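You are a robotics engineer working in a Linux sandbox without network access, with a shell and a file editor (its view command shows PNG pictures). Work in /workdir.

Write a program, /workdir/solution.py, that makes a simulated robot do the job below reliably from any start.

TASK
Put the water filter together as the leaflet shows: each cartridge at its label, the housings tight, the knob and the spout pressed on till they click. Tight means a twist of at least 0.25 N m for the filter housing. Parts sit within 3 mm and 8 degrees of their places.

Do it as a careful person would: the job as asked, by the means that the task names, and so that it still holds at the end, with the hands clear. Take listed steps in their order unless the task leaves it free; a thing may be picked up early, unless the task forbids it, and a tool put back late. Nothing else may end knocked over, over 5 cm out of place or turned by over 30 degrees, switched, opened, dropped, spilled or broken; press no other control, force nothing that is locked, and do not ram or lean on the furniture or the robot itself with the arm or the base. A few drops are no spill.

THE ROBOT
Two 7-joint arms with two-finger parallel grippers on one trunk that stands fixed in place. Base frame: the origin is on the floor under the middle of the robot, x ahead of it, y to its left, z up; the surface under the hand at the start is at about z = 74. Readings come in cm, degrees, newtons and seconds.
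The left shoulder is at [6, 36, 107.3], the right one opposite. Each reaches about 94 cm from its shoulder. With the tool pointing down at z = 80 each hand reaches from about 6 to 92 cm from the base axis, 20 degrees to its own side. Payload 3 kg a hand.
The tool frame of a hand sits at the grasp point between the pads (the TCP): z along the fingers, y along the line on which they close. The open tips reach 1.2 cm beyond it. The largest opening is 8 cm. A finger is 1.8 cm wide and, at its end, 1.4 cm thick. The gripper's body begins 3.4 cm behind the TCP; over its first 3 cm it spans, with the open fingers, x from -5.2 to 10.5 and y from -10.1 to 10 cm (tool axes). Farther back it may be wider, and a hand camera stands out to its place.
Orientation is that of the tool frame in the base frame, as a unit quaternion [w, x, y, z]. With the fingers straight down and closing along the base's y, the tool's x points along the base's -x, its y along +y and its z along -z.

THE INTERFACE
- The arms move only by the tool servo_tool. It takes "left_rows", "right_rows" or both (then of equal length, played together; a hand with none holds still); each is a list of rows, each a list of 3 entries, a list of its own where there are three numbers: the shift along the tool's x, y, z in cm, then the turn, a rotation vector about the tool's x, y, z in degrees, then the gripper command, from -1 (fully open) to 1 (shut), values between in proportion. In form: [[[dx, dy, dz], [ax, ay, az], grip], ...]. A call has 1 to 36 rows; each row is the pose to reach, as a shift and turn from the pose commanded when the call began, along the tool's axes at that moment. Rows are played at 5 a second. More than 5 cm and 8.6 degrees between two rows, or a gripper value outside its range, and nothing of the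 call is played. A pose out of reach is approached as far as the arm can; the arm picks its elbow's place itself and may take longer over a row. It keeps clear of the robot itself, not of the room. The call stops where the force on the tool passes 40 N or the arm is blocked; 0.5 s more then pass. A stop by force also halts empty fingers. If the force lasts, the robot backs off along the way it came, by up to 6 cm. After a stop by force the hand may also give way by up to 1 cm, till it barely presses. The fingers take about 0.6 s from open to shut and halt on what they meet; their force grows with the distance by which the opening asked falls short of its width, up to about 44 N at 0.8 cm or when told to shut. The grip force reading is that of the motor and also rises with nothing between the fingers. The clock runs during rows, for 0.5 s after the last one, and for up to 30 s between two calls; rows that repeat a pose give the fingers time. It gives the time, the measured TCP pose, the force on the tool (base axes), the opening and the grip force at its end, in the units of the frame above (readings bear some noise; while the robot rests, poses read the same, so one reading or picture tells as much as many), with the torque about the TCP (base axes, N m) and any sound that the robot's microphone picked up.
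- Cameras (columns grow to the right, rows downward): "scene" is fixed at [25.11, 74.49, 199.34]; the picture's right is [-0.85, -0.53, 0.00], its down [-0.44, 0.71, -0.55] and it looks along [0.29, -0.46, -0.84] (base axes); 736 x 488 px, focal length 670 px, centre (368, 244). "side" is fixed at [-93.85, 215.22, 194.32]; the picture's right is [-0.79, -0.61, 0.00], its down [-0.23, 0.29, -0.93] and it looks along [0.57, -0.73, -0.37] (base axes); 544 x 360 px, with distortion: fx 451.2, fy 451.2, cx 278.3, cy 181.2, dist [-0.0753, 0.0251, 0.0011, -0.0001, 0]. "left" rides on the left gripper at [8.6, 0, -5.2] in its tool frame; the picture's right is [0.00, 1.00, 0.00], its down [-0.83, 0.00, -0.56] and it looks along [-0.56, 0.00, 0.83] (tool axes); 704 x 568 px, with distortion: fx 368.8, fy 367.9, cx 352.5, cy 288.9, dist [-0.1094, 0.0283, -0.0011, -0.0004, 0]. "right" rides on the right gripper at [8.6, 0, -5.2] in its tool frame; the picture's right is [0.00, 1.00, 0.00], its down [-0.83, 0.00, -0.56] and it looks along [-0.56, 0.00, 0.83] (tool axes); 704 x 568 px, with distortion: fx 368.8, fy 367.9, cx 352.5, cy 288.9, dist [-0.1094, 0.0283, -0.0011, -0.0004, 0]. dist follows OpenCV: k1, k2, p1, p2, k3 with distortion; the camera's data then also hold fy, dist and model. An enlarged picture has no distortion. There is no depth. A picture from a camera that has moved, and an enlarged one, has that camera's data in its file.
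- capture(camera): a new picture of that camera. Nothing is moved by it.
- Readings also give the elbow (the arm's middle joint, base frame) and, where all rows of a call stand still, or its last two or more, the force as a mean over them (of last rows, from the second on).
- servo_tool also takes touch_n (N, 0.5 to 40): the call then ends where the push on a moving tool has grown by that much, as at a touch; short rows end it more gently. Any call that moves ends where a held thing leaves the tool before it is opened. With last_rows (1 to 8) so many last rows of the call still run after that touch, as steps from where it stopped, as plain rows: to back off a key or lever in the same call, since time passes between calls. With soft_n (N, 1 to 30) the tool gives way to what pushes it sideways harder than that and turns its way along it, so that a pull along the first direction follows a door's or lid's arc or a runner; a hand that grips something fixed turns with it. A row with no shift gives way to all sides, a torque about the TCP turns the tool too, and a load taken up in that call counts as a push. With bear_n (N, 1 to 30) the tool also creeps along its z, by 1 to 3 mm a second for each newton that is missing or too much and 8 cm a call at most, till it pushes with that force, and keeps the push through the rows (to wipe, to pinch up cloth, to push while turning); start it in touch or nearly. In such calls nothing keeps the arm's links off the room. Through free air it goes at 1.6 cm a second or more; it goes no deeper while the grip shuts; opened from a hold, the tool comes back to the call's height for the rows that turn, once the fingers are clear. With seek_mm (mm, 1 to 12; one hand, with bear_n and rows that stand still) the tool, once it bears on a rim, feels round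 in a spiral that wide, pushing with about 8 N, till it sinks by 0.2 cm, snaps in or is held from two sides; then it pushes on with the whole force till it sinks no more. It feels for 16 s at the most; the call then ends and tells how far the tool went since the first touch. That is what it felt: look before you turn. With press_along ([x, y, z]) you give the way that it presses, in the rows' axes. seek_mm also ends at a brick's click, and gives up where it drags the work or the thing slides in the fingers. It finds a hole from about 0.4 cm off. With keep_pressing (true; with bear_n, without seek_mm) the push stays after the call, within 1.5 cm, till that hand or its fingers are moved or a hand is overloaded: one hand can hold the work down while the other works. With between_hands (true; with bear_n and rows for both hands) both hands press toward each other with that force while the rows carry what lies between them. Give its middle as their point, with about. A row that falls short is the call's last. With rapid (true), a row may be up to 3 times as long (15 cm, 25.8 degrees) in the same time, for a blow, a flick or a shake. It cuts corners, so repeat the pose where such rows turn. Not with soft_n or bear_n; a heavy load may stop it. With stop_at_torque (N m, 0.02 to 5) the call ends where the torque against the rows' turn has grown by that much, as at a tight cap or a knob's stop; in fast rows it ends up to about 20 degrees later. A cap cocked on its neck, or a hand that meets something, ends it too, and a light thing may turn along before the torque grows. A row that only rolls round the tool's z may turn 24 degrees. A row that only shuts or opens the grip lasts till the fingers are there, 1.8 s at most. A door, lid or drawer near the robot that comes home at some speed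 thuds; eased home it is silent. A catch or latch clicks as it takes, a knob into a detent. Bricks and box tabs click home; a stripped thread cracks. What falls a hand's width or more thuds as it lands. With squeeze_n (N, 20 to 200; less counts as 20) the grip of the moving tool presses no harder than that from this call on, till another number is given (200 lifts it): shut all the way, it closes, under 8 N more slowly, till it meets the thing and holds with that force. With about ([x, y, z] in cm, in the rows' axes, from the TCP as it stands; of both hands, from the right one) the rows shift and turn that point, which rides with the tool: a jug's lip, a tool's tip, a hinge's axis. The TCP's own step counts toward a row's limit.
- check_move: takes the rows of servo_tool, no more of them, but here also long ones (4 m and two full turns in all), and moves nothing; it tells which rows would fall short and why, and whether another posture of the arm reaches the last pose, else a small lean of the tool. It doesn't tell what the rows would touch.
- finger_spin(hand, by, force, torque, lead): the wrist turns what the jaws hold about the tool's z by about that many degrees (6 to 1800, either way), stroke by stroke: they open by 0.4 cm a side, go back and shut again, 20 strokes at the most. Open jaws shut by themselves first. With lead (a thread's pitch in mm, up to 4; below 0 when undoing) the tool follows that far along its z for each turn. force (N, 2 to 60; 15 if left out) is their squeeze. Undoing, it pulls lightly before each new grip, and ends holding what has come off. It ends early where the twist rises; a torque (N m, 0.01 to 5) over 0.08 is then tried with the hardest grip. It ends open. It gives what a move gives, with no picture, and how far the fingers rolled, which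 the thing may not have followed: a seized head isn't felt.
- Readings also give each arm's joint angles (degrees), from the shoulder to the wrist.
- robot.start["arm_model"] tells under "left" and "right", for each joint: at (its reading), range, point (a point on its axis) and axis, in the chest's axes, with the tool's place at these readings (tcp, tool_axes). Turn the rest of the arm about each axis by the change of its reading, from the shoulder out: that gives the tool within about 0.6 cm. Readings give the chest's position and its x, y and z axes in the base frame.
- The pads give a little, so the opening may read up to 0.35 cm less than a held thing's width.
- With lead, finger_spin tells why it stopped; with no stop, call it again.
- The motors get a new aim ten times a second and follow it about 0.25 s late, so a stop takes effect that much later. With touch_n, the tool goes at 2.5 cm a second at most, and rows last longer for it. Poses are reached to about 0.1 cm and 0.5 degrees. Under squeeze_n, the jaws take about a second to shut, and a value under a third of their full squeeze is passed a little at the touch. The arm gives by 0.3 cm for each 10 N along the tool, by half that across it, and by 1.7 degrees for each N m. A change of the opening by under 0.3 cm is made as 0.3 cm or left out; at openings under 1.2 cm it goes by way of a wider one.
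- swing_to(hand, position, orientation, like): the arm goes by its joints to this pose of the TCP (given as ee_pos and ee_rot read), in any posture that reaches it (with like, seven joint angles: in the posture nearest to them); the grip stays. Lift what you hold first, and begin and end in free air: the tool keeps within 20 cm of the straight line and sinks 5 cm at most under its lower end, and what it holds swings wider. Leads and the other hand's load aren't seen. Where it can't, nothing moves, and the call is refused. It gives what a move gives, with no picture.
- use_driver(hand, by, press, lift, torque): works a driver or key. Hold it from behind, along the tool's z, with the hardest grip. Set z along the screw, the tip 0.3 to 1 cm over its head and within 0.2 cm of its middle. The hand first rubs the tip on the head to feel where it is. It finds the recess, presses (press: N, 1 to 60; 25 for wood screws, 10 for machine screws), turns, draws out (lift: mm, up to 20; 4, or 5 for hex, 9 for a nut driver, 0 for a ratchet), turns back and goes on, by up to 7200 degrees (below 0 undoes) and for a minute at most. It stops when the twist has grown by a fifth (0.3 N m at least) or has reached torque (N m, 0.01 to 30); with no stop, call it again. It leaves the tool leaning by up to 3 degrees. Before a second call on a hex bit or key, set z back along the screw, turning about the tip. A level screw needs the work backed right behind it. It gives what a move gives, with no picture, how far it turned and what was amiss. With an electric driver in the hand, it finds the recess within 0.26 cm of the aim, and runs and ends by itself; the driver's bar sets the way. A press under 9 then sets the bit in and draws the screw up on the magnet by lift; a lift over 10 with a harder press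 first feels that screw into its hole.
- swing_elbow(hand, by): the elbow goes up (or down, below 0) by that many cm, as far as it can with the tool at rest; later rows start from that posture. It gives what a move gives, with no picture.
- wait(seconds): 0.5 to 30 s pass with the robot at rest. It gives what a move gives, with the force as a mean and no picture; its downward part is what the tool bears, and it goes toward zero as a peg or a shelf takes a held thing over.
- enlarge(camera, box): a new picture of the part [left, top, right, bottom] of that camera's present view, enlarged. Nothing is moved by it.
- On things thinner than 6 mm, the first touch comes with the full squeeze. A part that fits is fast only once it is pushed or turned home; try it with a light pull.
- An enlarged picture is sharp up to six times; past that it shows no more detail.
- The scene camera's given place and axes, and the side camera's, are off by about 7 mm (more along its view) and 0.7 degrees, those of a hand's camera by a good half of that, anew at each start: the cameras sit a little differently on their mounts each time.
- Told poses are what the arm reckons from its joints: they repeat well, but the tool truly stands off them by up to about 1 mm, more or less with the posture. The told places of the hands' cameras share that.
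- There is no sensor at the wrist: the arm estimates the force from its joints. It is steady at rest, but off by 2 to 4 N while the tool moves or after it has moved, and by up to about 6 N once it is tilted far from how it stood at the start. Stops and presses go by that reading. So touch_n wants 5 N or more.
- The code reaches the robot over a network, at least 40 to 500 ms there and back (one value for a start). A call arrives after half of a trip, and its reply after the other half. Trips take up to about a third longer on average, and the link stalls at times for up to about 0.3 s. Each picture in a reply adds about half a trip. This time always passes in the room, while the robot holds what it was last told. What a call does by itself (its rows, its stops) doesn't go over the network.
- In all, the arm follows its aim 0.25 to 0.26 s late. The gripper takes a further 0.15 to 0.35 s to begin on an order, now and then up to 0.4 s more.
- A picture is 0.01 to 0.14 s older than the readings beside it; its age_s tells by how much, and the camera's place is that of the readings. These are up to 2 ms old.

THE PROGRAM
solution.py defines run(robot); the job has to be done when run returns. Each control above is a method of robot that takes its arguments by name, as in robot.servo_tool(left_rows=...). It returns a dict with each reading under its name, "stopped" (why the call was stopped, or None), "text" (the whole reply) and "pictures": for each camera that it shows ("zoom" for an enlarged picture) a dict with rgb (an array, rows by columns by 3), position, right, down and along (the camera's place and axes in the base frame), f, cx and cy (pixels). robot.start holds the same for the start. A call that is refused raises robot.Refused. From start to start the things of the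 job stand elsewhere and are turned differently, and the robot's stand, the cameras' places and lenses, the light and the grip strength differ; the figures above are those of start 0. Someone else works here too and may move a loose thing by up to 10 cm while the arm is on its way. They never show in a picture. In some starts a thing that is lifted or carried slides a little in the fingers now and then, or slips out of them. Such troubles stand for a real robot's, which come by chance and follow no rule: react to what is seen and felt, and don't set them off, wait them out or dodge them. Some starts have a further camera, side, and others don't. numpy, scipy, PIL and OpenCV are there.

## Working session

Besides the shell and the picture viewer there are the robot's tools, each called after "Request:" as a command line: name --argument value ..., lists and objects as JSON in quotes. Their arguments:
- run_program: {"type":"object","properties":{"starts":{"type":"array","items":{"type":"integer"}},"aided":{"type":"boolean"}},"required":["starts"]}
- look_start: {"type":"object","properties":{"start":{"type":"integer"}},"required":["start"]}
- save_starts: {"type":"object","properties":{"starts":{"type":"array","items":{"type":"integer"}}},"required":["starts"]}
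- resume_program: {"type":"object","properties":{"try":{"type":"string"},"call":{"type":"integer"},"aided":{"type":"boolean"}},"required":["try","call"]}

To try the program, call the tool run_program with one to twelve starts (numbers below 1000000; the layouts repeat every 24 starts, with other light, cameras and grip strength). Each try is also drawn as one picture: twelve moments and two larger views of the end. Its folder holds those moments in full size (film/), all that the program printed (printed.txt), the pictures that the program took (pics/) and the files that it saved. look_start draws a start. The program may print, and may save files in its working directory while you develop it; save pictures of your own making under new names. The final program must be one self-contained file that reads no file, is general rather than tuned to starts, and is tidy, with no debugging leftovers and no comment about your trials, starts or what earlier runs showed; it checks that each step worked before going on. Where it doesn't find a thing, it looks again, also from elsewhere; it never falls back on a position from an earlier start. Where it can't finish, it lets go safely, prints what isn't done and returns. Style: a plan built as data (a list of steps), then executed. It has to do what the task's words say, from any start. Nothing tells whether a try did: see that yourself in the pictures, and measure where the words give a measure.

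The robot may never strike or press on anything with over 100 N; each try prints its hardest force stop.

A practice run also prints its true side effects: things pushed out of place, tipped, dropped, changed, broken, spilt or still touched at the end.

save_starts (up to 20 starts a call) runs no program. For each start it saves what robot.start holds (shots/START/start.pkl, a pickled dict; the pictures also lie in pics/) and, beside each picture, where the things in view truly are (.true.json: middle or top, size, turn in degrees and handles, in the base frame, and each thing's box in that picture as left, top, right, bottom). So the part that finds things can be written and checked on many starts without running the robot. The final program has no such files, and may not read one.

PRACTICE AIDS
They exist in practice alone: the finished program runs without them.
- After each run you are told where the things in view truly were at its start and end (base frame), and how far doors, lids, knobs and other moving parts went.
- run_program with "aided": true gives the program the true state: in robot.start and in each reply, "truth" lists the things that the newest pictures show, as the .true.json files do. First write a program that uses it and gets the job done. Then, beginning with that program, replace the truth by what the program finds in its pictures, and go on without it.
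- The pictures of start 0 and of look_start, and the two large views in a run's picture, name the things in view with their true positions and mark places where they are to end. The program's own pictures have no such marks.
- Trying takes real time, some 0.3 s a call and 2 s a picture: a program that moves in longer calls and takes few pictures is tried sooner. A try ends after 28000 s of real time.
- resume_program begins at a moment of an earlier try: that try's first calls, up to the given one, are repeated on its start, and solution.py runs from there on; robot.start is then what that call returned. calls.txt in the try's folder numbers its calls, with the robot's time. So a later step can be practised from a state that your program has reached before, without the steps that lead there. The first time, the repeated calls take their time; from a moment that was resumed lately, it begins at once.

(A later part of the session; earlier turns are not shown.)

```bash
cd /workdir; ls; wc -l src/*; cat build.sh; cat src/00_head.py src/10_geometry.py
```

```text
build.sh
exp
lib.py
m.py
pics
runs
shots
solution.py
src
start0
v
   17 src/00_head.py
  127 src/10_geometry.py
  259 src/20_arm.py
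  279 src/30_vision.py
   74 src/40_shapes.py
  201 src/50_parts.py
   94 src/60_scene.py
  132 src/70_planning.py
 1183 total
#!/bin/bash
# usage: build.sh [dev tail files]
cd /workdir; cat src/*.py > lib.py; cat lib.py "$@" > solution.py
"""Puts the three-stage water filter together as its leaflet shows.

The hand cameras are calibrated on the base's labels, the table is surveyed, and the steps of
PLAN are carried out in order. Each part is found, stood upright if need be, fitted and looked
at again. Lengths are in cm, angles in degrees and forces in N, all in the robot's base frame.
"""
from copy import copy
from dataclasses import dataclass, field, replace
from functools import cached_property
from itertools import combinations, islice, product
from typing import Callable, NamedTuple

import cv2
import numpy as np
from scipy.ndimage import gaussian_filter1d
from scipy.spatial.transform import Rotation


# ------------------------------------------------------------------------------------ geometry

X, Y, Z = np.eye(3)
DOWN = np.diag([-1.0, 1.0, -1.0])


class Setback(Exception):
    """A step did not go as planned; it may work after a new look."""


def length(v):
    return np.linalg.norm(v, axis=-1)


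def unit(v):
    return v / np.maximum(length(v), 1e-9)[..., None]


def turn(vector):
    """The rotation matrix of a rotation vector."""
    return Rotation.from_rotvec(vector, degrees=True).as_matrix()


def turn_vector(matrix):
    return Rotation.from_matrix(matrix).as_rotvec(degrees=True)


def angle_between(a, b):
    return np.degrees(np.arctan2(length(np.cross(a, b)), np.sum(a * b, axis=-1)))


def swing(a, b):
    """The shortest rotation that takes direction a to direction b."""
    return turn(unit(np.cross(a, b) + 1e-8 * X) * angle_between(a, b))


def heading(degrees):
    return np.array([np.cos(np.radians(degrees)), np.sin(np.radians(degrees)), 0.0])


def bearing(v):
    return np.degrees(np.arctan2(v[..., 1], v[..., 0]))


def wrap(degrees, middle=0.0):
    return (degrees - middle + 180) % 360 - 180 + middle


def lattice(*axes):
    return np.array(list(product(*axes)), float)


class Pose(NamedTuple):
    """A place p and axes R (its columns); both may be stacks."""
    p: np.ndarray
    R: np.ndarray

    def place(self, local):
        return self.p + np.asarray(local, float) @ self.R.T

    def local(self, points):
        return (points - self.p) @ self.R

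    def times(self, other):
        return Pose(self.place(other.p), self.R @ other.R)

    def inverse(self):
        return Pose(-self.p @ self.R, self.R.T)

    def shifted(self, shift):
        return Pose(self.p + shift, self.R)

    def nudged(self, change):
        """Shifted and turned along its own axes by six numbers."""
        return self.times(Pose(change[:3], turn(change[3:6])))


def level(x, y, z, yaw=0.0):
    return Pose(np.array([x, y, z], float), turn(yaw * Z))


def stack(poses):
    return Pose(np.array([pose.p for pose in poses]), np.array([pose.R for pose in poses]))


class Cylinder(NamedTuple):
    centre: np.ndarray
    axis: np.ndarray
    radius: float
    half: float

    def moved(self, pose):
        return Cylinder(pose.place(self.centre), pose.R @ self.axis, self.radius, self.half)

    def distance(self, points):
        offset = points - self.centre
        along = offset @ self.axis
        side = np.sqrt(np.maximum((offset ** 2).sum(-1) - along ** 2, 0)) - self.radius
        end = np.abs(along) - self.half
        return np.hypot(np.maximum(side, 0), np.maximum(end, 0)) + np.minimum(np.maximum(side, end), 0)


class Box(NamedTuple):
    pose: Pose
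    half: tuple

    def moved(self, pose):
        return Box(pose.times(self.pose), self.half)

    def distance(self, points):
        out = np.abs(self.pose.local(points)) - self.half
        return length(np.maximum(out, 0)) + np.minimum(out.max(-1), 0)


def block(low, high):
    low, high = np.array(low, float), np.array(high, float)
    return Box(level(*(low + high) / 2), (high - low) / 2)


def post(foot, radius, height):
    return Cylinder(np.array(foot, float) + height / 2 * Z, Z, radius, height / 2)


def rod(start, end, radius):
    return Cylinder((start + end) / 2, unit(end - start), radius, length(end - start) / 2)
```

```bash
cd /workdir; cat src/20_arm.py
```

```text
# ---------------------------------------------------------------------------------------- arms

FULL_OPENING = 8.0
TIP = 1.2
CAMERA_PLACE = np.array([8.6, 0.0, -5.2])
CAMERA_LEAN = 34.2


def finger_balls(opening):
    """Both fingers as balls (x, y, z, radius) in the tool's axes; a radius includes its margin."""
    balls = []
    for z, x, side, share in product(np.linspace(TIP, -3.4, 7), (-0.9, 0, 0.9), (-1, 1), (0, 0.5, 1)):
        thickness = np.interp(-z, (0.9, 2.5), (1.5, 2.7))
        balls.append((x, side * (opening / 2 + share * thickness), z, 0.08 if z > -1 else 0.25))
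    return np.array(balls)


def body_balls():
    """The gripper's body, its camera and the wrist's last link."""
    across = np.linspace(-9.5, 9.5, 13)
    return np.vstack([
        lattice((-1.3, 0, 1.3), across, (-4.2,), (1.3,)),
        lattice((-1.2, 1.2), across * 0.93, (-6.2, -9.2), (2.1,)),
        lattice((-4.6,), (-1.2, 0, 1.2), (-4.7, -6.2, -7.6), (1.3,)),
        lattice((8.7, 10.1), (-0.7, 0.7), (-6.0, -7.4), (1.6,)),
        [(7, 0, -7.8, 1.6), (5, 0, -8.8, 1.6)],
        lattice((0,), (-6.5, 6.5), (-12.5,), (4.2,)),
        lattice((0,), (0,), (-13, -17, -21, -25), (5.5,)),
    ])


BODY_BALLS = body_balls()


def twist_of(R):
    """The tool's turn about the vertical, counted from fingers down with the camera behind."""
    quaternion = Rotation.from_matrix(R @ DOWN).as_quat()
    return np.degrees(2 * np.arctan2(quaternion[..., 2], quaternion[..., 3]))


def tool_axes(twist, pitch=0.0):
    """Fingers down, turned by twist, their tips swung away from the camera's side by pitch."""
    return turn(twist * Z) @ turn(-pitch * Y) @ DOWN


def viewpoint(target, distance, twist, slant):
    """The tool's pose from which its camera sees target, slanted from the vertical along twist."""
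    R = tool_axes(twist, slant - CAMERA_LEAN)
    return Pose(target - R @ (CAMERA_PLACE + distance * turn(-CAMERA_LEAN * Y) @ Z), R)


class Chain:
    """An arm's kinematics, for many poses at once."""

    def __init__(self, start, name):
        model = start["arm_model"][name]
        chest = Pose(np.array(start["chest position"]), np.array(start["chest axes"]).T)
        self.at = np.array(model["at"])
        self.low, self.high = np.array(model["range"]).T
        self.points = chest.place(model["point"])
        self.axes = unit(np.array(model["axis"]) @ chest.R.T)
        self.tool = chest.times(Pose(np.array(model["tcp"]), np.array(model["tool_axes"]).T))

    def forward(self, angles):
        """The joints' places and axes and the tool's pose."""
        R, shift = np.tile(np.eye(3), (len(angles), 1, 1)), np.zeros((len(angles), 3))
        points, axes = [], []
        for point, axis, change in zip(self.points, self.axes, (angles - self.at).T):
            points.append(R @ point + shift)
            axes.append(R @ axis)
            R = R @ turn(np.outer(change, axis))
            shift = points[-1] - R @ point
        return np.stack(points, 1), np.stack(axes, 1), Pose(R @ self.tool.p + shift, R @ self.tool.R)

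    def twist(self, pose):
        """The pose's twist, on the side of the full turn that the last joint can reach."""
        return wrap(twist_of(pose.R), bearing(pose.p - self.points[0]) + 45)

    def solve(self, poses):
        """For a stack of poses: the joints' places and axes, elbow up, and the room left in the joints."""
        facing = bearing(poses.p - self.points[0])
        angles = np.tile([0.0, 25, 0, 110, 0, 45, 0], (len(facing), 1))
        angles[:, 0], angles[:, 6] = facing, facing - self.twist(poses)
        weights = np.array([1, 1, 0.15, 1, 1, 1, 1])
        for _ in range(16):
            points, axes, tool = self.forward(angles)
            error = np.hstack([(poses.p - tool.p) / 30, np.radians(turn_vector(poses.R @ tool.R.transpose(0, 2, 1)))])
            columns = np.concatenate([np.cross(axes, tool.p[:, None] - points) / 30, axes], 2) * weights[:, None]
            normal = columns.transpose(0, 2, 1) @ columns + 1e-3 * np.eye(6)
            change = np.degrees((columns @ np.linalg.solve(normal, error[..., None]))[..., 0]) * weights
            change *= np.minimum(1, 25 / (np.abs(change).max(1, keepdims=True) + 1e-9))
            angles = np.clip(angles + change, self.low, self.high)
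        room = np.minimum(angles - self.low, self.high - angles)
        room[:, 3] = angles[:, 3] - 38
        return points, axes, np.where(length(error) < 0.01, room.min(1), -1.0)


def link_balls(points, axes):
    """Forearm and wrist as balls in the base frame: their centres (poses x balls x 3) and radii."""
    elbow, wrist, across = points[:, 3], points[:, 5], axes[:, 5]
    centres = [wrist + share * (elbow - wrist) for share in (0, 0.2, 0.4, 0.6, 0.8, 1)]
    centres += [wrist + side * 6.5 * across + share * (elbow - wrist) for side in (-1, 1) for share in (0, 0.2)]
    return np.stack(centres, 1), np.array([6.5, 6.5, 7, 7.5, 7.5, 8, 6, 5.5, 6, 5.5])


def clearances(centres, radii, solids):
    """The gap between each set of balls and each solid (sets x solids), counted up to a few cm."""
    middle = centres.mean(1)
    extent = (length(centres - middle[:, None]) + radii).max(1)
    gaps = np.full((len(centres), len(solids)), 5.0)
    for k, solid in enumerate(solids):
        near = solid.distance(middle) < extent + 3
        if near.any():
            gaps[near, k] = (solid.distance(centres[near]) - radii).min(1)
    return gaps


def carried(poses, balls):
    """Balls that ride with the tool, at each of its poses."""
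    return poses.p[:, None] + balls[:, :3] @ poses.R.transpose(0, 2, 1), balls[:, 3]


def way_up(R):
    """The way up that keeps a thing midway between the fingers."""
    return unit(Z - R[..., 2:, 1] * R[..., 1])


class Arm:
    """One arm: its readings, its moves and its camera."""

    def __init__(self, robot, name):
        self.robot, self.name = robot, name
        self.side = 1 if name == "left" else -1
        self.chain = Chain(robot.start, name)
        self.reply = robot.start
        self.opening = FULL_OPENING
        self.held = None
        self.mount = np.zeros(6)
        self.white = None

    def read(self, what):
        return self.reply[f"{self.name}_{what}"]

    @property
    def pose(self):
        w, x, y, z = self.read("ee_rot")
        return Pose(np.array(self.read("ee_pos")), Rotation.from_quat([x, y, z, w]).as_matrix())

    @property
    def width(self):
        return self.read("gripper_width")

    def rows(self, poses):
        here, grip = self.pose, float(np.clip(1 - self.opening / 4, -1, 1))
        return {f"{self.name}_rows": [[here.local(pose.p).tolist(), turn_vector(here.R.T @ pose.R).tolist(), grip]
                                      for pose in poses]}

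    def play(self, poses, **options):
        """Plays poses as rows; tells whether the last one was reached without a stop."""
        for first in range(0, len(poses), 36):
            self.reply = self.robot.servo_tool(**self.rows(poses[first:first + 36]), **options)
            if self.reply["stopped"] or "out of reach" in self.reply["text"]:
                return False
        return True

    def between(self, start, goal, step, sweep):
        """Poses from start to goal; twist and lean change evenly, the way the wrist can go."""
        twists = [self.chain.twist(pose) for pose in (start, goal)]
        if length(turn_vector(start.R.T @ goal.R)) < 20:
            twists[1] = wrap(twists[1], twists[0])
        leans = [turn_vector(pose.R @ tool_axes(twist).T) for pose, twist in zip((start, goal), twists)]
        turning = np.hypot(twists[1] - twists[0], 1.2 * length(leans[1] - leans[0]))
        count = int(np.ceil(max(length(goal.p - start.p) / step, turning / sweep, 1)))
        return [Pose(start.p + share * (goal.p - start.p),
                     turn(leans[0] + share * (leans[1] - leans[0])) @ tool_axes(np.interp(share, (0, 1), twists)))
                for share in np.arange(1, count + 1) / count]

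    def along(self, way, step, sweep):
        return [pose for start, goal in zip(way, way[1:]) for pose in self.between(start, goal, step, sweep)]

    def line(self, goal, step=2.0, **options):
        return self.play(self.between(self.pose, goal, step, 6) + [goal], **options)

    def settle(self, goal):
        """Takes out what is left between the tool and its goal."""
        for _ in range(3):
            if length(self.pose.p - goal.p) > 0.035 or length(turn_vector(goal.R.T @ self.pose.R)) > 0.3:
                self.line(goal)

    def grip(self, opening, **options):
        self.opening = opening
        self.play([self.pose], **options)

    def look(self):
        height, width = self.robot.start["pictures"][self.name]["rgb"].shape[:2]
        return View(self.robot.enlarge(camera=self.name, box=[0, 0, width, height])["pictures"]["zoom"], self)

    def pause(self, seconds=0.5):
        self.reply = self.robot.wait(seconds=seconds)

    def reaches(self, way):
        """Asks the robot whether it can follow these poses from where it stands."""
        poses = self.along([self.pose] + way, 25, 30)
        return len(poses) <= 36 and "hand would fall short" not in self.robot.check_move(**self.rows(poses))["text"]

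    def gaps(self, poses, solids, opening):
        """For a stack of poses: the gaps of the fingers and of the rest, and the joints' room."""
        points, axes, room = self.chain.solve(poses)
        fingers = clearances(*carried(poses, finger_balls(opening)), solids)
        rest = np.minimum(clearances(*carried(poses, BODY_BALLS), solids), clearances(*link_balls(points, axes), solids))
        return fingers, rest, room

    def strain(self, poses, solids, opening, rises=(0,)):
        """How awkward each of a stack of poses is, and the way up from it; infinite for what can't be done."""
        cost = (angle_between(poses.R[:, :, 2], -Z) / 45) ** 2
        for rise in rises:
            live = np.flatnonzero(cost < np.inf)
            if len(live):
                some = Pose(poses.p[live] + rise * way_up(poses.R[live]), poses.R[live])
                fingers, rest, room = self.gaps(some, solids, opening)
                tight = 2 * ramp(fingers, 0.7, 0) ** 2 + 3 * ramp(rest, 2.5, 0) ** 2
                cost[live] += np.where((np.minimum(fingers, rest).min(1) < 0) | (room < 4), np.inf,
                                       (tight.sum(1) + 4 * ramp(room, 30, 4) ** 2) / len(rises))
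        return cost

    def route(self, start, goal, solids):
        """The lowest free way up, across and down, if need be by way of a place nearer the robot."""
        def slack(poses):
            poses = stack(poses)
            fingers, rest, room = self.gaps(poses, solids, max(self.width, self.opening))
            load = clearances(*carried(poses, self.held.balls), solids) if self.held else fingers
            return np.where(room < 0, -9, np.minimum(np.minimum(fingers, load) - 1.2, rest - 0.7).min(1))

        allowed = np.minimum(slack([start, goal]) - 0.25, 0)
        if allowed[1] < -8:
            return None
        floor = min(start.p[2], goal.p[2])
        for detour, rise in product((None, 0.75, 0.55), (0, 3, 6, 10, 14, 19, 25, 32)):
            over = [Pose(np.append(pose.p[:2], max(pose.p[2], floor + rise)), pose.R) for pose in (start, goal)]
            middle = []
            if detour:
                hub = (over[0].p + over[1].p) / 2 * (1, 0.7, 1)
                hub[0] = max(detour * hub[0], 42)
                middle = [Pose(hub, start.R), Pose(hub, goal.R)]
            legs = [[start, over[0]], [over[0], *middle, over[1]], [over[1], goal]]
            limits = (allowed[0] if allowed[0] > -8 else -99, 0, allowed[1])
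            if all(slack(self.along(legs[k], 2.0, 8)).min() >= limits[k] for k in (1, 0, 2)):
                return [over[0], *middle, over[1], goal]
        return None

    def travel(self, goal, solids, step=4.0):
        """Goes to goal through free air."""
        way = self.route(self.pose, goal, solids)
        if way is None or not self.reaches(way):
            raise Setback(f"the {self.name} hand has no free way to {goal.p.round()}")
        if not self.play(self.along([self.pose] + way, step, 7.5) + [goal]):
            raise Setback(f"the {self.name} hand was stopped on its way: {self.reply['stopped']}")
```

```bash
cd /workdir; cat src/30_vision.py
```

```text
# -------------------------------------------------------------------------------------- vision

TO_TONES = np.float32([[1, 0, 0], [-1, -1, 1], [0, 1, 0]])
FIXED = 1e-3
MOUNT_SPREAD = (0.3, 0.3, 0.6, 0.3, 0.3, 0.3)


BLUE, GREEN, YELLOW, RED, BLACK, WHITE, GLASS, PALE, WOOD, PINE, TINTED, NOT_PINE = range(12)


def ramp(value, zero, one):
    return np.clip((value - zero) / (one - zero), 0, 1)


def colour_shares(tones):
    """How far tones are each of the colours above, from 0 to 1."""
    red, blue, light = np.moveaxis(tones, -1, 0)
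    wood = ramp(red - blue, 0.25, 0.55)
    is_blue = ramp(blue - red, 0.05, 0.35) * ramp(blue, -0.05, 0.1)
    green = ramp(-red, 0.12, 0.3) * ramp(-blue, 0.05, 0.2)
    yellow = ramp(-blue - 1.5 * red, 0.15, 0.4) * ramp(-blue, 0.45, 0.65)
    pale = (1 - wood) * (1 - is_blue) * (1 - green)
    white = pale * ramp(red - blue, 0.35, 0.2) * ramp(light, -1.1, -0.6)
    glass = ramp(red - blue, 0.55, 0.35) * (1 - green) * ramp(-light, 0.2, 0.5)
    pine = wood * ramp(-red - blue, 0.01, 0.08) * ramp(red / (0.01 + abs(blue)), 0.9, 0.75) * (1 - yellow)
    is_red = ramp(red + blue, 0.17, 0.35) * ramp(red, 0.3, 0.5)
    return is_blue, green, yellow, is_red, pale * ramp(-light, 1.0, 1.4), white, glass, pale, wood, pine, 1 - white, 1 - pine


class View:
    """One undistorted picture of a hand's camera.

    Its tones are log red over green, log blue over green and log green, against the white of
    the camera's first picture.
    """

    def __init__(self, picture, arm):
        left, _, right = np.linalg.svd(np.array([picture["right"], picture["down"], picture["along"]]).T)
        self.told, self.arm = Pose(np.array(picture["position"]), left @ right), arm
        self.focal, self.middle = picture["f"], np.array([picture["cx"], picture["cy"]]) - 0.5
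        self.rgb = cv2.GaussianBlur(picture["rgb"].astype(np.float32), (0, 0), 0.6) + 5
        self.size = np.array(self.rgb.shape[1::-1])
        self.update()
        if arm.white is None:
            logs = np.log(self.rgb).reshape(-1, 3)
            arm.white = np.median(logs[np.argsort(logs[:, 2])[int(0.96 * len(logs)):int(0.99 * len(logs))]], 0)
        self.open = np.ones(self.rgb.shape[:2], np.uint8)
        fingers = finger_balls(arm.width)[:, :3] * (1.25, 1, 1)
        for side, (low, high) in product((-1, 1), ((-1.2, 2), (-4, -1))):
            piece = fingers[(side * fingers[:, 1] > 0) & (low < fingers[:, 2]) & (fingers[:, 2] < high)]
            self.cover(arm.pose.place(piece), 0.2)
        self.cover(arm.pose.place(lattice((-2, 2.2), (-10, 10), (-3.4,))), 0.1)

    def update(self):
        self.pose = self.told.nudged(self.arm.mount)

    def project(self, points):
        local = self.pose.local(points)
        return local[..., :2] * (self.focal / np.maximum(local[..., 2:], 0.5)) + self.middle

    def cover(self, points, margin):
        """Sets aside the pixels in and round the outline of these points."""
        if len(points):
            hull = cv2.convexHull(np.clip(self.project(points), -2e4, 2e4).astype(np.int32))
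            scale = self.focal / length(points - self.pose.p).mean()
            cv2.fillConvexPoly(self.open, hull, 0)
            cv2.polylines(self.open, [hull], True, 0, max(1, int(2 * margin * scale)))

    def without(self, bodies):
        """The same picture with these sets of points set aside."""
        view = copy(self)
        view.shares, view.open = self.shares, self.open.copy()
        for points in bodies:
            if (self.pose.local(points)[:, 2] > 1).all():
                view.cover(points, 0.15)
        return view

    def shows(self, pixels):
        index = np.clip(pixels + 0.5, 0, self.size - 1).astype(int)
        return (np.abs(pixels - self.size / 2) < self.size / 2 - 4).all(-1) & (self.open[index[..., 1], index[..., 0]] > 0)

    def colours(self, pixels):
        flat = pixels.reshape(-1, 2).astype(np.float32)
        grid = np.resize(flat, (len(flat) // 512 + 1, 512, 2))
        colours = cv2.remap(self.rgb, grid, None, cv2.INTER_LINEAR, borderMode=cv2.BORDER_REPLICATE)
        return colours.reshape(-1, 3)[:len(flat)].reshape(*pixels.shape[:-1], 3)

    def tones(self, points):
        """The tones at these points, and which of them are in sight."""
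        pixels = self.project(points)
        return (np.log(self.colours(pixels)) - self.arm.white) @ TO_TONES, self.shows(pixels)

    @cached_property
    def shares(self):
        tones = (np.log(self.rgb) - self.arm.white) @ TO_TONES
        return np.stack([(255 * share).astype(np.uint8) for share in colour_shares(tones)], -1)

    def shades(self, points, colours):
        """How far these points show the colours asked for, and which of them are in sight."""
        pixels = self.project(points)
        index = np.clip(pixels + 0.5, 0, self.size - 1).astype(int)
        return self.shares[index[..., 1], index[..., 0], colours] / 255, self.shows(pixels)

    def edges(self, points, tangents, reach):
        """The nearest strong edge across each outline point, averaged along its tangent's length.

        Gives its offset in cm, the direction of that offset, and its strength (0 for none).
        """
        sight = points - self.pose.p
        across = unit(np.cross(sight, tangents))
        pixels = self.project(points)
        scale = self.project(points + 0.01 * across) - pixels
        run = self.project(points + tangents) - pixels
        normal = unit(np.stack([-run[:, 1], run[:, 0]], 1))
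        scale = (scale * normal).sum(1) / 0.01
        span = max(reach * np.abs(scale).mean(), 1.5)
        blur = max(span / 5, 0.7, self.focal / 900)
        steps = np.arange(-24, 25) * (span + 2 * blur) / 24
        line = pixels[:, None] + normal[:, None] * steps[:, None]
        colours = self.colours(line + np.linspace(-1, 1, 5)[:, None, None, None] * run[:, None]).mean(0)
        tones = colours / colours.mean(1, keepdims=True) @ TO_TONES * (1, 1, 0.45)
        pitch = steps[1] - steps[0]
        slope = length(gaussian_filter1d(tones, blur / pitch, axis=1, order=1, mode="nearest")) * blur / pitch * 2.5
        peaks = (slope[:, 1:-1] > slope[:, :-2]) & (slope[:, 1:-1] >= slope[:, 2:]) & (np.abs(steps[1:-1]) <= span)
        best = (slope[:, 1:-1] * peaks * np.exp(-0.5 * (steps[1:-1] / span) ** 2)).argmax(1) + 1
        before, top, after = (slope[np.arange(len(best)), best + k] for k in (-1, 0, 1))
        offset = steps[best] + pitch * np.clip(0.5 * (before - after) / np.minimum(before - 2 * top + after, -1e-9), -1, 1)
        return offset / scale, across, top * peaks.any(1)


def unhidden(points, eye, solids):
    """Which points have a free line of sight to the eye."""
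    ray = points[:, None] + unit(eye - points)[:, None] * np.geomspace(0.3, 16, 16)[:, None]
    free = np.ones(len(points), bool)
    for solid in solids:
        if len(points) and solid.distance(ray[0, 8]) < 22:
            free &= solid.distance(ray).min(1) > 0
    return free


def fit_outline(pose, outline, views, spread, reaches, solids=(), axes=None, calibrate=False):
    """Moves a pose till the outline lies on the pictures' edges.

    outline(eye) gives points and tangents in the pose's axes; spread tells how far the pose may
    be off along and about them, or other axes. With calibrate, the camera's mount is corrected
    as well. Gives the pose and the share of the outline in sight that lies on edges.
    """
    hub = Pose(pose.p, pose.R if axes is None else axes)
    inner = hub.inverse().times(pose)
    spread = np.concatenate([spread, MOUNT_SPREAD if calibrate else []])
    change, share = np.zeros(len(spread)), 0.0
    if calibrate:
        change[6:] = views[0].arm.mount
    for reach in reaches:
        now, rows, offsets, weights, noises = hub.nudged(change).times(inner), [], [], [], []
        for view in views:
            points, tangents = outline(now.local(view.pose.p))
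            points, tangents = now.place(points), tangents @ now.R.T
            keep = view.shows(view.project(points)) & unhidden(points, view.pose.p, solids)
            if keep.sum() < 4:
                continue
            points = points[keep]
            offset, across, strength = view.edges(points, tangents[keep], reach)
            row = [across @ hub.R, np.radians(np.cross(points - now.p, across)) @ hub.R]
            if calibrate:
                row += [-across @ view.pose.R, -np.radians(np.cross(points - view.pose.p, across)) @ view.pose.R]
            rows.append(np.hstack(row))
            offsets.append(offset)
            weights.append(ramp(strength, 0.03, 0.15))
            noises.append(np.hypot(max(reach / 4, 0.03), 0.4 * length(points - view.pose.p) / view.focal))
        if not rows:
            return now, 0.0
        rows, offsets, weights, noises = (np.concatenate(each) for each in (rows, offsets, weights, noises))
        step = np.zeros(len(spread))
        for _ in range(6):
            misfit = (offsets - rows @ step) / noises
            trust = weights / (1 + misfit ** 2) ** 1.5 / noises ** 2 / 3
            step = np.linalg.solve(rows.T @ (rows * trust[:, None]) + np.diag(spread ** -2.0),
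                                   rows.T @ (trust * offsets) - change / spread ** 2)
        change += step
        share = (weights * (np.abs(misfit) < 2)).sum() / (len(weights) + 8)
        if calibrate:
            views[0].arm.mount = change[6:].copy()
            for view in views:
                view.update()
    return hub.nudged(change).times(inner), share


def join(pieces):
    return tuple(np.concatenate(each) for each in zip(*pieces))


def segment(start, end, count):
    start, end = np.array(start, float), np.array(end, float)
    return start + np.outer((np.arange(count) + 0.5) / count, end - start), np.tile((end - start) / count, (count, 1))


def spokes(count):
    angles = np.arange(count) * 2 * np.pi / count
    return np.stack([np.cos(angles), np.sin(angles), 0 * angles], 1)


def rim(eye, centre, radius, half=0, count=32):
    """A level circle: all of it, its half that faces the eye (1) or the other half (-1)."""
    out = spokes(count)
    points = centre + radius * out
    keep = half * (out * unit(eye - points)).sum(1) >= 0
    return points[keep], 0.08 * radius * np.cross(Z, out)[keep]


def flanks(eye, centre, radius, low, high, count):
    """The two straight edges of an upright cylinder's outline."""
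    toward = (eye - centre) * (1, 1, 0)
    if length(toward) < radius + 1.5:
        return np.zeros((0, 3)), np.zeros((0, 3))
    apart = np.degrees(np.arccos(radius / length(toward)))
    feet = [centre + radius * heading(bearing(toward) + side * apart) for side in (-1, 1)]
    return join([segment(foot + low * Z, foot + high * Z, count) for foot in feet])


class Skin(NamedTuple):
    """Points on and round a thing, with the way each faces, the colour it shows and its weight."""
    points: np.ndarray
    normals: np.ndarray
    colours: np.ndarray
    weights: np.ndarray


def patch(points, normals, colour, weight):
    points = np.array(points, float).reshape(-1, 3)
    return points, np.broadcast_to(normals, points.shape), np.full(len(points), colour), np.full(len(points), weight / len(points))


def band(radius, heights, colour, weight):
    return patch([radius * spokes(12) + z * Z for z in heights], np.tile(spokes(12), (len(heights), 1)), colour, weight)


def face(z, radii, colour, weight):
    return patch([radius * spokes(12) + z * Z for radius in radii], np.sign(z) * Z, colour, weight)


def skin_of(*patches):
    return Skin(*join(patches))


def likeness(poses, skin, views):
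    """For a stack of poses: the share of the skin that shows its colours, and in how many views it is seen."""
    axes = poses.R.transpose(0, 2, 1)
    points, normals = poses.p[:, None] + skin.points @ axes, skin.normals @ axes
    total, looks = np.zeros((2, len(points)))
    for view in views:
        facing = np.maximum((normals @ unit(view.pose.p - poses.p)[..., None])[..., 0], 0) * skin.weights
        facing /= facing.sum(1, keepdims=True) + 1e-9
        shares, seen = view.shades(points, skin.colours)
        total += (facing * seen * shares).sum(1)
        looks += (facing * seen).sum(1)
    return total / (looks + 0.15), looks


def climb(pose, rate, spread, rounds=9):
    """The pose near this one that rate(poses) puts highest, by ever narrower sampling; and its rating."""
    draws = np.random.default_rng(0).normal(size=(rounds, 60, 6)) * spread
    for narrowing, changes in zip(np.geomspace(1, 0.15, rounds), draws):
        changes = narrowing * changes
        ratings = rate(Pose(pose.place(changes[:, :3]), pose.R @ turn(changes[:, 3:])))
        pose = pose.nudged(changes[np.argsort(ratings)[-7:]].mean(0))
    return pose, rate(stack([pose]))[0]


def spot(skin, views, places, yaws):
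    """The level pose, near one of these places and yaws, at which a skin matches best; and its likeness."""
    def rate(poses):
        return likeness(poses, skin, views)[0]

    ratings = np.array([rate(Pose(places, turn(yaw * Z)[None])) for yaw in yaws])
    spread = (1, 1, 0, 0, 0, 3 if len(yaws) > 1 else 0)
    return max((climb(level(*places[ratings[k].argmax()], yaws[k]), rate, spread) for k in np.argsort(ratings.max(1))[-3:]),
               key=lambda found: found[1])
```

```bash
cd /workdir; cat src/40_shapes.py src/50_parts.py
```

```text
# ---------------------------------------------------------------------------- what stands about

TABLE = 74.0
BOARD_TOP = TABLE + 1.2
PEG_SHOULDER = TABLE + 2.1
BASE_TOP = TABLE + 3.5

# The base's axes: x along it toward the spout's end, y away from the labels, z from its top.
NECKS = [np.array([x, 0.0, 0.0]) for x in (-12.0, -3.5, 5.0)]
LABELS = [neck - 4.7 * Y for neck in NECKS]
STEM = np.array([12.5, 3.6, 0.0])
SOCKET = np.array([12.5, -2.8, 0.0])
HOLDER = np.array([7.5, -2.2, 0.0])
SLOPE = np.array([0.0, 9.6, 26.5])


@dataclass(eq=False)
class Shape:
    """How a thing looks and what room it takes, in its own axes."""
    name: str
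    skin: Skin
    outline: Callable
    solids: list


def frame(half_x, half_y, step=2.5):
    """Points along the sides of a level rectangle."""
    xs, ys = (np.linspace(-half, half, int(2 * half / step) + 2) for half in (half_x, half_y))
    return np.vstack([lattice(xs, (-half_y, half_y), (0,)), lattice((-half_x, half_x), ys[1:-1], (0,))])


def rectangle(middle, half_x, half_y, step):
    corners = np.array([(-1, -1, 0), (1, -1, 0), (1, 1, 0), (-1, 1, 0)]) * (half_x, half_y, 0) + middle
    return join([segment(corners[k - 1], corners[k], round(2 * (half_y, half_x)[k % 2] / step) + 2) for k in range(4)])


def board(name, solids):
    skin = skin_of(patch([frame(11.2, 9.2), frame(11.2, 9.2) * 0.8], Z, PINE, 1), patch(frame(13, 11), Z, NOT_PINE, 0.6))
    return Shape(name, skin, lambda eye: rectangle(0, 12, 10, 1), [block((-12, -10, -1.2), (12, 10, 0)), *solids])


ROOM = Shape(
    "room",
    skin_of(*[patch(np.vstack([lattice(np.arange(-55, -3, 3), side * np.array([0.7, 2]), (0,)),
                               lattice(side * np.array([-0.7, -2]), np.r_[3:30:2, 92:115:2], (0,))]), Z, colour, 1)
              for side, colour in ((1, WOOD), (-1, PALE))]),
    None,
    [block((-82, -9, -50), (9, 200, 0)), block((0, -9, -50), (50, 200, 200)), block((-150, -50, -50), (9, 0, 200))])

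LEAFLET = Shape(
    "leaflet",
    skin_of(patch([x * X + 0.04 * SLOPE for x in np.linspace(-20.3, 20.3, 15)], Z, WHITE, 1),
            patch(lattice(np.linspace(-20, 20, 15), (-0.8, -2), (0,)), Z, WOOD, 0.7),
            *[patch([side * x * X + share * SLOPE for side in (-1, 1) for share in np.arange(0.03, 0.4, 0.05)], Z, colour, 0.6)
              for x, colour in ((19, WHITE), (20.5, WHITE), (22, TINTED))]),
    lambda eye: join([segment(-21 * X, 21 * X, 40), *[segment(x * X, x * X + SLOPE, 20) for x in (-21, 21)]]),
    [block((-21, 0, 0), (21, length(SLOPE), 0)).moved(Pose(foot * Y, swing(Y, SLOPE * (1, side, 1))))
     for foot, side in ((0, 1), (2 * SLOPE[1], -1))] + [block((-21, 4.8, 0), (21, 14.4, 13))])

BASE = Shape(
    "base",
    skin_of(patch(frame(15.3, 5.9), Z, WHITE, 1), patch(frame(17, 7.5), Z, TINTED, 0.6),
            patch(lattice(np.linspace(-14, 9, 12), (-3.3,), (0,)), Z, WHITE, 0.3),
            patch([label + (x, y, 0) for label in LABELS for x in (-3.1, 0, 3.1) for y in (-0.6, 0.6)], Z, TINTED, 0.5),
            patch(frame(19, 10) - 3.5 * Z, Z, WOOD, 0.5)),
    lambda eye: join([rectangle(label, 3.5, 0.89, 0.55) for label in LABELS]),
    [block((-16, -6.5, -3.5), (16, 6.5, 0)), post(STEM, 0.4, 1.6), post(SOCKET, 1.08, 2.2),
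     *[post(neck, radius, height) for neck in NECKS for radius, height in ((2.33, 1.3), (0.5, 2.8))]])

SEAL_BOARD = board("seal board", [post((x, -5, 0), radius, height) for x in (-8.5, 0, 8.5)
                                  for radius, height in ((2.72, 0.9),)])
SPOUT_BOARD = board("spout board", [post(HOLDER, 1.1, 3.5)])


# ----------------------------------------------------------------------------------- the parts
# A part's axes: z along its axis, toward the end that is up when it is fitted; from its middle.

def surface(cylinder):
    ring = cylinder.radius * spokes(12 if cylinder.radius > 1 else 4) @ swing(Z, cylinder.axis).T
    return np.vstack([cylinder.centre + along * cylinder.axis + ring
                      for along in np.linspace(-cylinder.half, cylinder.half, int(cylinder.half * 1.2) + 2)])


@dataclass(eq=False)
class Kind(Shape):
    """A kind of part."""
    radius: float
    half: float
    colour: int                 # what it is spotted by
    anchors: tuple = (0.0,)     # where along its axis that colour is
    hole: float = 0.0           # the radius of a ring's hole
    reversible: bool = False
    holds: tuple = (0.0,)       # where along its axis it may be gripped; the first is for fitting it
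    slant: float = 0.0          # how far the fingers may lean from its axis for that
    squeeze: float = 25.0

    @cached_property
    def balls(self):
        """Points on its surface, as balls of no size."""
        return np.pad(np.vstack([surface(solid) for solid in self.solids]), ((0, 0), (0, 1)))


def turned(walls, seams=(), holes=()):
    """The outline of a round part: its walls (radius, low, high), seams between colours, and holes in its ends."""
    def outline(eye):
        pieces = [flanks(eye, 0 * Z, radius, low, high, int(2 * (high - low)) + 1) for radius, low, high in walls]
        for radius, z in ((walls[0][0], walls[0][1]), (walls[-1][0], walls[-1][2])):
            pieces.append(rim(eye, z * Z, radius, -1 if z * (eye[2] - z) > 0 else 1))
        pieces += [rim(eye, z * Z, radius, 1) for radius, z in seams]
        pieces += [rim(eye, z * Z, radius, count=int(8 + 12 * radius)) for radius, z in holes
                   if np.sign(z) * unit(eye - z * Z)[2] > 0.3]
        return join(pieces)
    return outline


def cartridge(name, colour):
    return Kind(name, skin_of(band(1.85, (-3.7, -2, 0, 2, 3.7), colour, 1), face(4.75, (0.9, 1.6), WHITE, 0.5),
                              face(-4.75, (0.9, 1.6), WHITE, 0.5)),
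                turned([(1.87, -4.75, 4.75)], [(1.9, -4.35), (1.9, 4.35)], [(0.55, -4.65), (0.55, 4.65)]),
                [post(-4.75 * Z, 1.9, 9.5)], 1.9, 4.75, colour, anchors=(-2.5, 0, 2.5), reversible=True,
                holds=(3.0, 0.0, -3.0), slant=30)


CARTRIDGES = [cartridge("sediment cartridge", YELLOW), cartridge("carbon cartridge", BLACK),
              cartridge("mineral cartridge", GREEN)]

HOUSING = Kind("housing",
               skin_of(band(2.8, (4.2, 5.3), BLUE, 1), face(5.65, (1, 2.5), BLUE, 1), face(-5.65, (2.3,), GLASS, 0.2),
                       band(2.6, (-5.2, -3.5, -1, 2), GLASS, 1.2)),
               turned([(2.7, -5.65, 3.85), (2.87, 3.85, 5.65)], [(2.87, 3.85)]),
               [post(-5.65 * Z, 2.75, 9.5), post(3.85 * Z, 2.9, 1.8)], 2.9, 5.65, BLUE, anchors=(4.75,),
               holds=(4.6, 1.5, -1.5, -4.3), squeeze=35)

KNOB = Kind("knob", skin_of(band(1.35, (-0.8, 0, 0.8), BLUE, 1), face(1.1, (0.7, 1.25), BLUE, 0.7), face(-1.1, (0.8, 1.25), BLUE, 0.7)),
            turned([(1.37, -1.0, 1.03)]), [post(-1.1 * Z, 1.4, 2.2)], 1.4, 1.1, BLUE, holds=(0.9, 0.0), slant=30, squeeze=45)

COLLAR = Kind("collar",
              skin_of(*[face(z, radii, colour, weight) for z in (-0.7, 0.7)
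                        for radii, colour, weight in (((1.3, 1.65), PALE, 1), ((0.75,), WOOD, 0.3), ((2.2,), WOOD, 0.7))]),
              turned([(1.8, -0.7, 0.7)], holes=[(radius, z) for radius in (1.13, 1.79) for z in (-0.68, 0.68)]),
              [post(-0.7 * Z, 1.8, 1.4)], 1.8, 0.7, PALE, anchors=(0.7,), hole=1.15, reversible=True,
              holds=(0.9, 0.3), slant=30)

SEAL = Kind("seal", skin_of(face(0.2, (2.55, 2.75), RED, 1), face(-0.2, (2.55, 2.75), RED, 1)),
            turned([(2.9, -0.17, 0.12)]),
            [post(-0.2 * Z, 2.9, 0.4)], 2.9, 0.2, RED, anchors=(0.2,), hole=2.4, reversible=True,
            holds=(0.6,))

SPOUT_LINE = np.array([(0, 0, -8.1), *[(0, -3.6 * (1 - np.cos(a)), 3.9 + 3.6 * np.sin(a)) for a in np.linspace(0, np.pi, 9)],
                       (0, -7.2, 2.4)])


def spout_outline(eye):
    points, tangents = join([segment(start, end, int(2 * length(end - start))) for start, end in zip(SPOUT_LINE, SPOUT_LINE[1:])])
    across = unit(np.cross(eye - points, tangents))
    return join([(points + side * across, 0.7 * tangents) for side in (-0.6, 0.6)])


SPOUT = Kind("spout", None, spout_outline, [rod(start, end, 0.6) for start, end in zip(SPOUT_LINE, SPOUT_LINE[1:])], 0.6, 8.1, PALE,
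             holds=(5.6,), slant=20, squeeze=45)


@dataclass(eq=False)
class Thing:
    shape: Shape
    pose: Pose

    def solids(self):
        return [solid.moved(self.pose) for solid in self.shape.solids]

    @property
    def balls(self):
        return np.pad(self.pose.place(self.shape.balls[:, :3]), ((0, 0), (0, 1)))

    @property
    def tilt(self):
        return angle_between(self.pose.R[:, 2], Z)


def seeds(kind, views, solids, low, high):
    """Places between two corners where the views agree on the kind's colour, the likeliest first."""
    heights = TABLE + (np.arange(0.4, 5.6, 0.55) if kind.hole else np.arange(1, 2 * kind.half + 5, 1.2))
    grid = np.stack(np.meshgrid(np.arange(low[0], high[0], 0.5), np.arange(low[1], high[1], 0.5), heights, indexing="ij"), -1)
    total, looks = np.zeros((2, *grid.shape[:3]), np.float32)
    for view in views:
        shares, seen = view.shades(grid.astype(np.float32), kind.colour)
        total += shares * seen
        looks += seen
    off = np.hypot(*np.mgrid[-4:4.1:0.5, -4:4.1:0.5])
    zones = [(off < 1.1, 1)]
    if kind.hole:
        zones = [((kind.hole < off) & (off < kind.radius), 1), (abs(off - kind.radius - 0.6) < 0.3, -0.7), (off < kind.hole - 0.4, -0.3)]
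    votes = cv2.filter2D(total / (looks + 0.7), -1, sum(weight * zone / zone.sum() for zone, weight in zones))
    points, votes = grid[votes > 0.15], votes[votes > 0.15]
    for solid in solids:
        free = solid.distance(points) > -0.2
        points, votes = points[free], votes[free]
    while len(points):
        seed = points[votes.argmax()]
        yield seed
        apart = length((points - seed) * (1, 1, 0.6)) > 2.2
        points, votes = points[apart], votes[apart]


def rating(kind, views, solids):
    """Rates poses by their likeness, less for being sunk into things or afloat over them."""
    def rate(poses):
        gap = clearances(*carried(poses, kind.balls), solids).min(1, initial=5)
        return likeness(poses, kind.skin, views)[0] - 0.3 * np.maximum(-gap - 0.25, 0) - 0.15 * np.maximum(gap - 0.3, 0)
    return rate


def refit(kind, pose, views, solids):
    """The pose fitted to the part's edges, and the share of them found; less if it neither stands nor lies level."""
    tilting = min(12 / kind.half, 12)
    pose, share = fit_outline(pose, kind.outline, views, (0.6, 0.6, 0.6, tilting, tilting, FIXED), (0.5, 0.4, 0.3, 0.2, 0.15), solids)
    axis = pose.R[:, 2] * (-1 if kind.reversible and pose.R[2, 2] < 0 else 1)
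    flat = unit(axis * (1, 1, 0))
    standing = (np.eye(3) if axis[2] > 0 else DOWN, kind.half, (0.3, 0.3, FIXED, FIXED, FIXED, FIXED))
    lying = (np.stack([np.cross(Z, flat), Z, flat], 1), kind.radius - 0.05, (0.3, FIXED, 0.3, FIXED, tilting, FIXED))
    for (R, height, spread), floor in product((standing, lying), (TABLE, BOARD_TOP, PEG_SHOULDER, BASE_TOP)):
        if angle_between(axis, R[:, 2]) < 3 + 0.8 * tilting and abs(floor + height - pose.p[2]) < 0.4:
            rested = fit_outline(Pose(np.append(pose.p[:2], floor + height), R), kind.outline, views, spread, (0.3, 0.2, 0.15), solids)
            if rested[1] > share - 0.15:
                return rested
    return Pose(pose.p, swing(Z, axis)), share - 0.15


def hollow_end(pose, views, solids):
    """Which end of the knob shows its dark hole: 1 the upper, -1 the lower."""
    hollow = {}
    for end in (1, -1):
        contrasts = [(0.25, 0.05)]
        for view in views:
            points = pose.place(np.vstack([0.15 * spokes(6), 0.9 * spokes(12)]) + end * KNOB.half * Z)
            tones, seen = view.tones(points)
            facing = end * pose.R[:, 2] @ unit(view.pose.p - pose.p)
            if seen.all() and facing > 0.25 and unhidden(points, view.pose.p, solids).all():
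                contrasts.append((np.median(tones[6:, 2]) - tones[:6, 2].mean(), facing ** 2))
        values, weights = np.array(contrasts).T
        hollow[end] = np.average(values, weights=weights)
    return max(hollow, key=hollow.get)


def judged(kind, pose, views, solids):
    """The pose refitted, and its quality: over 1 for a part that is plainly there."""
    pose, share = refit(kind, pose, views, solids)
    if kind is KNOB and hollow_end(pose, views, solids) > 0:
        pose = Pose(pose.p, pose.R @ DOWN)
    return pose, share + rating(kind, views, solids)(stack([pose]))[0]


def search(kind, views, solids, low, high):
    """The pose and quality of the likeliest part of this kind between two corners."""
    axes = [Z] if kind.hole else [Z, -Z] + [heading(angle) for angle in range(0, 360, 15)]
    resting = np.array([swing(Z, axis) for axis in axes])
    tilting = min(30 / kind.half, 15)
    best = (None, 0.0)
    for seed in islice(seeds(kind, views, solids, low, high), 8):
        near = [solid for solid in solids if solid.distance(seed) < 2 * kind.half + 5]
        seeing = sorted((view for view in views if view.shows(view.project(seed))), key=lambda view: length(view.pose.p - seed))[:6]
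        rate = rating(kind, seeing, near)
        starts = [Pose(seed + rise * Z - anchor * R[:, 2], R) for rise in (-1, 0, 1) for anchor in kind.anchors for R in resting]
        ratings, tried = rate(stack(starts)), []
        for k in np.argsort(-ratings):
            if len(tried) < 4 and ratings[k] > 0.15 and all(angle_between(starts[k].R[:, 2], axis) > 35 for axis in tried):
                tried.append(starts[k].R[:, 2])
                pose, score = climb(starts[k], rate, (0.6, 0.6, 0.6, tilting, tilting, 0))
                if score > max(0.45, best[1] - 0.8):
                    best = max(best, judged(kind, pose, seeing, solids), key=lambda found: found[1])
        if best[1] > 1.45:
            break
    return best
```

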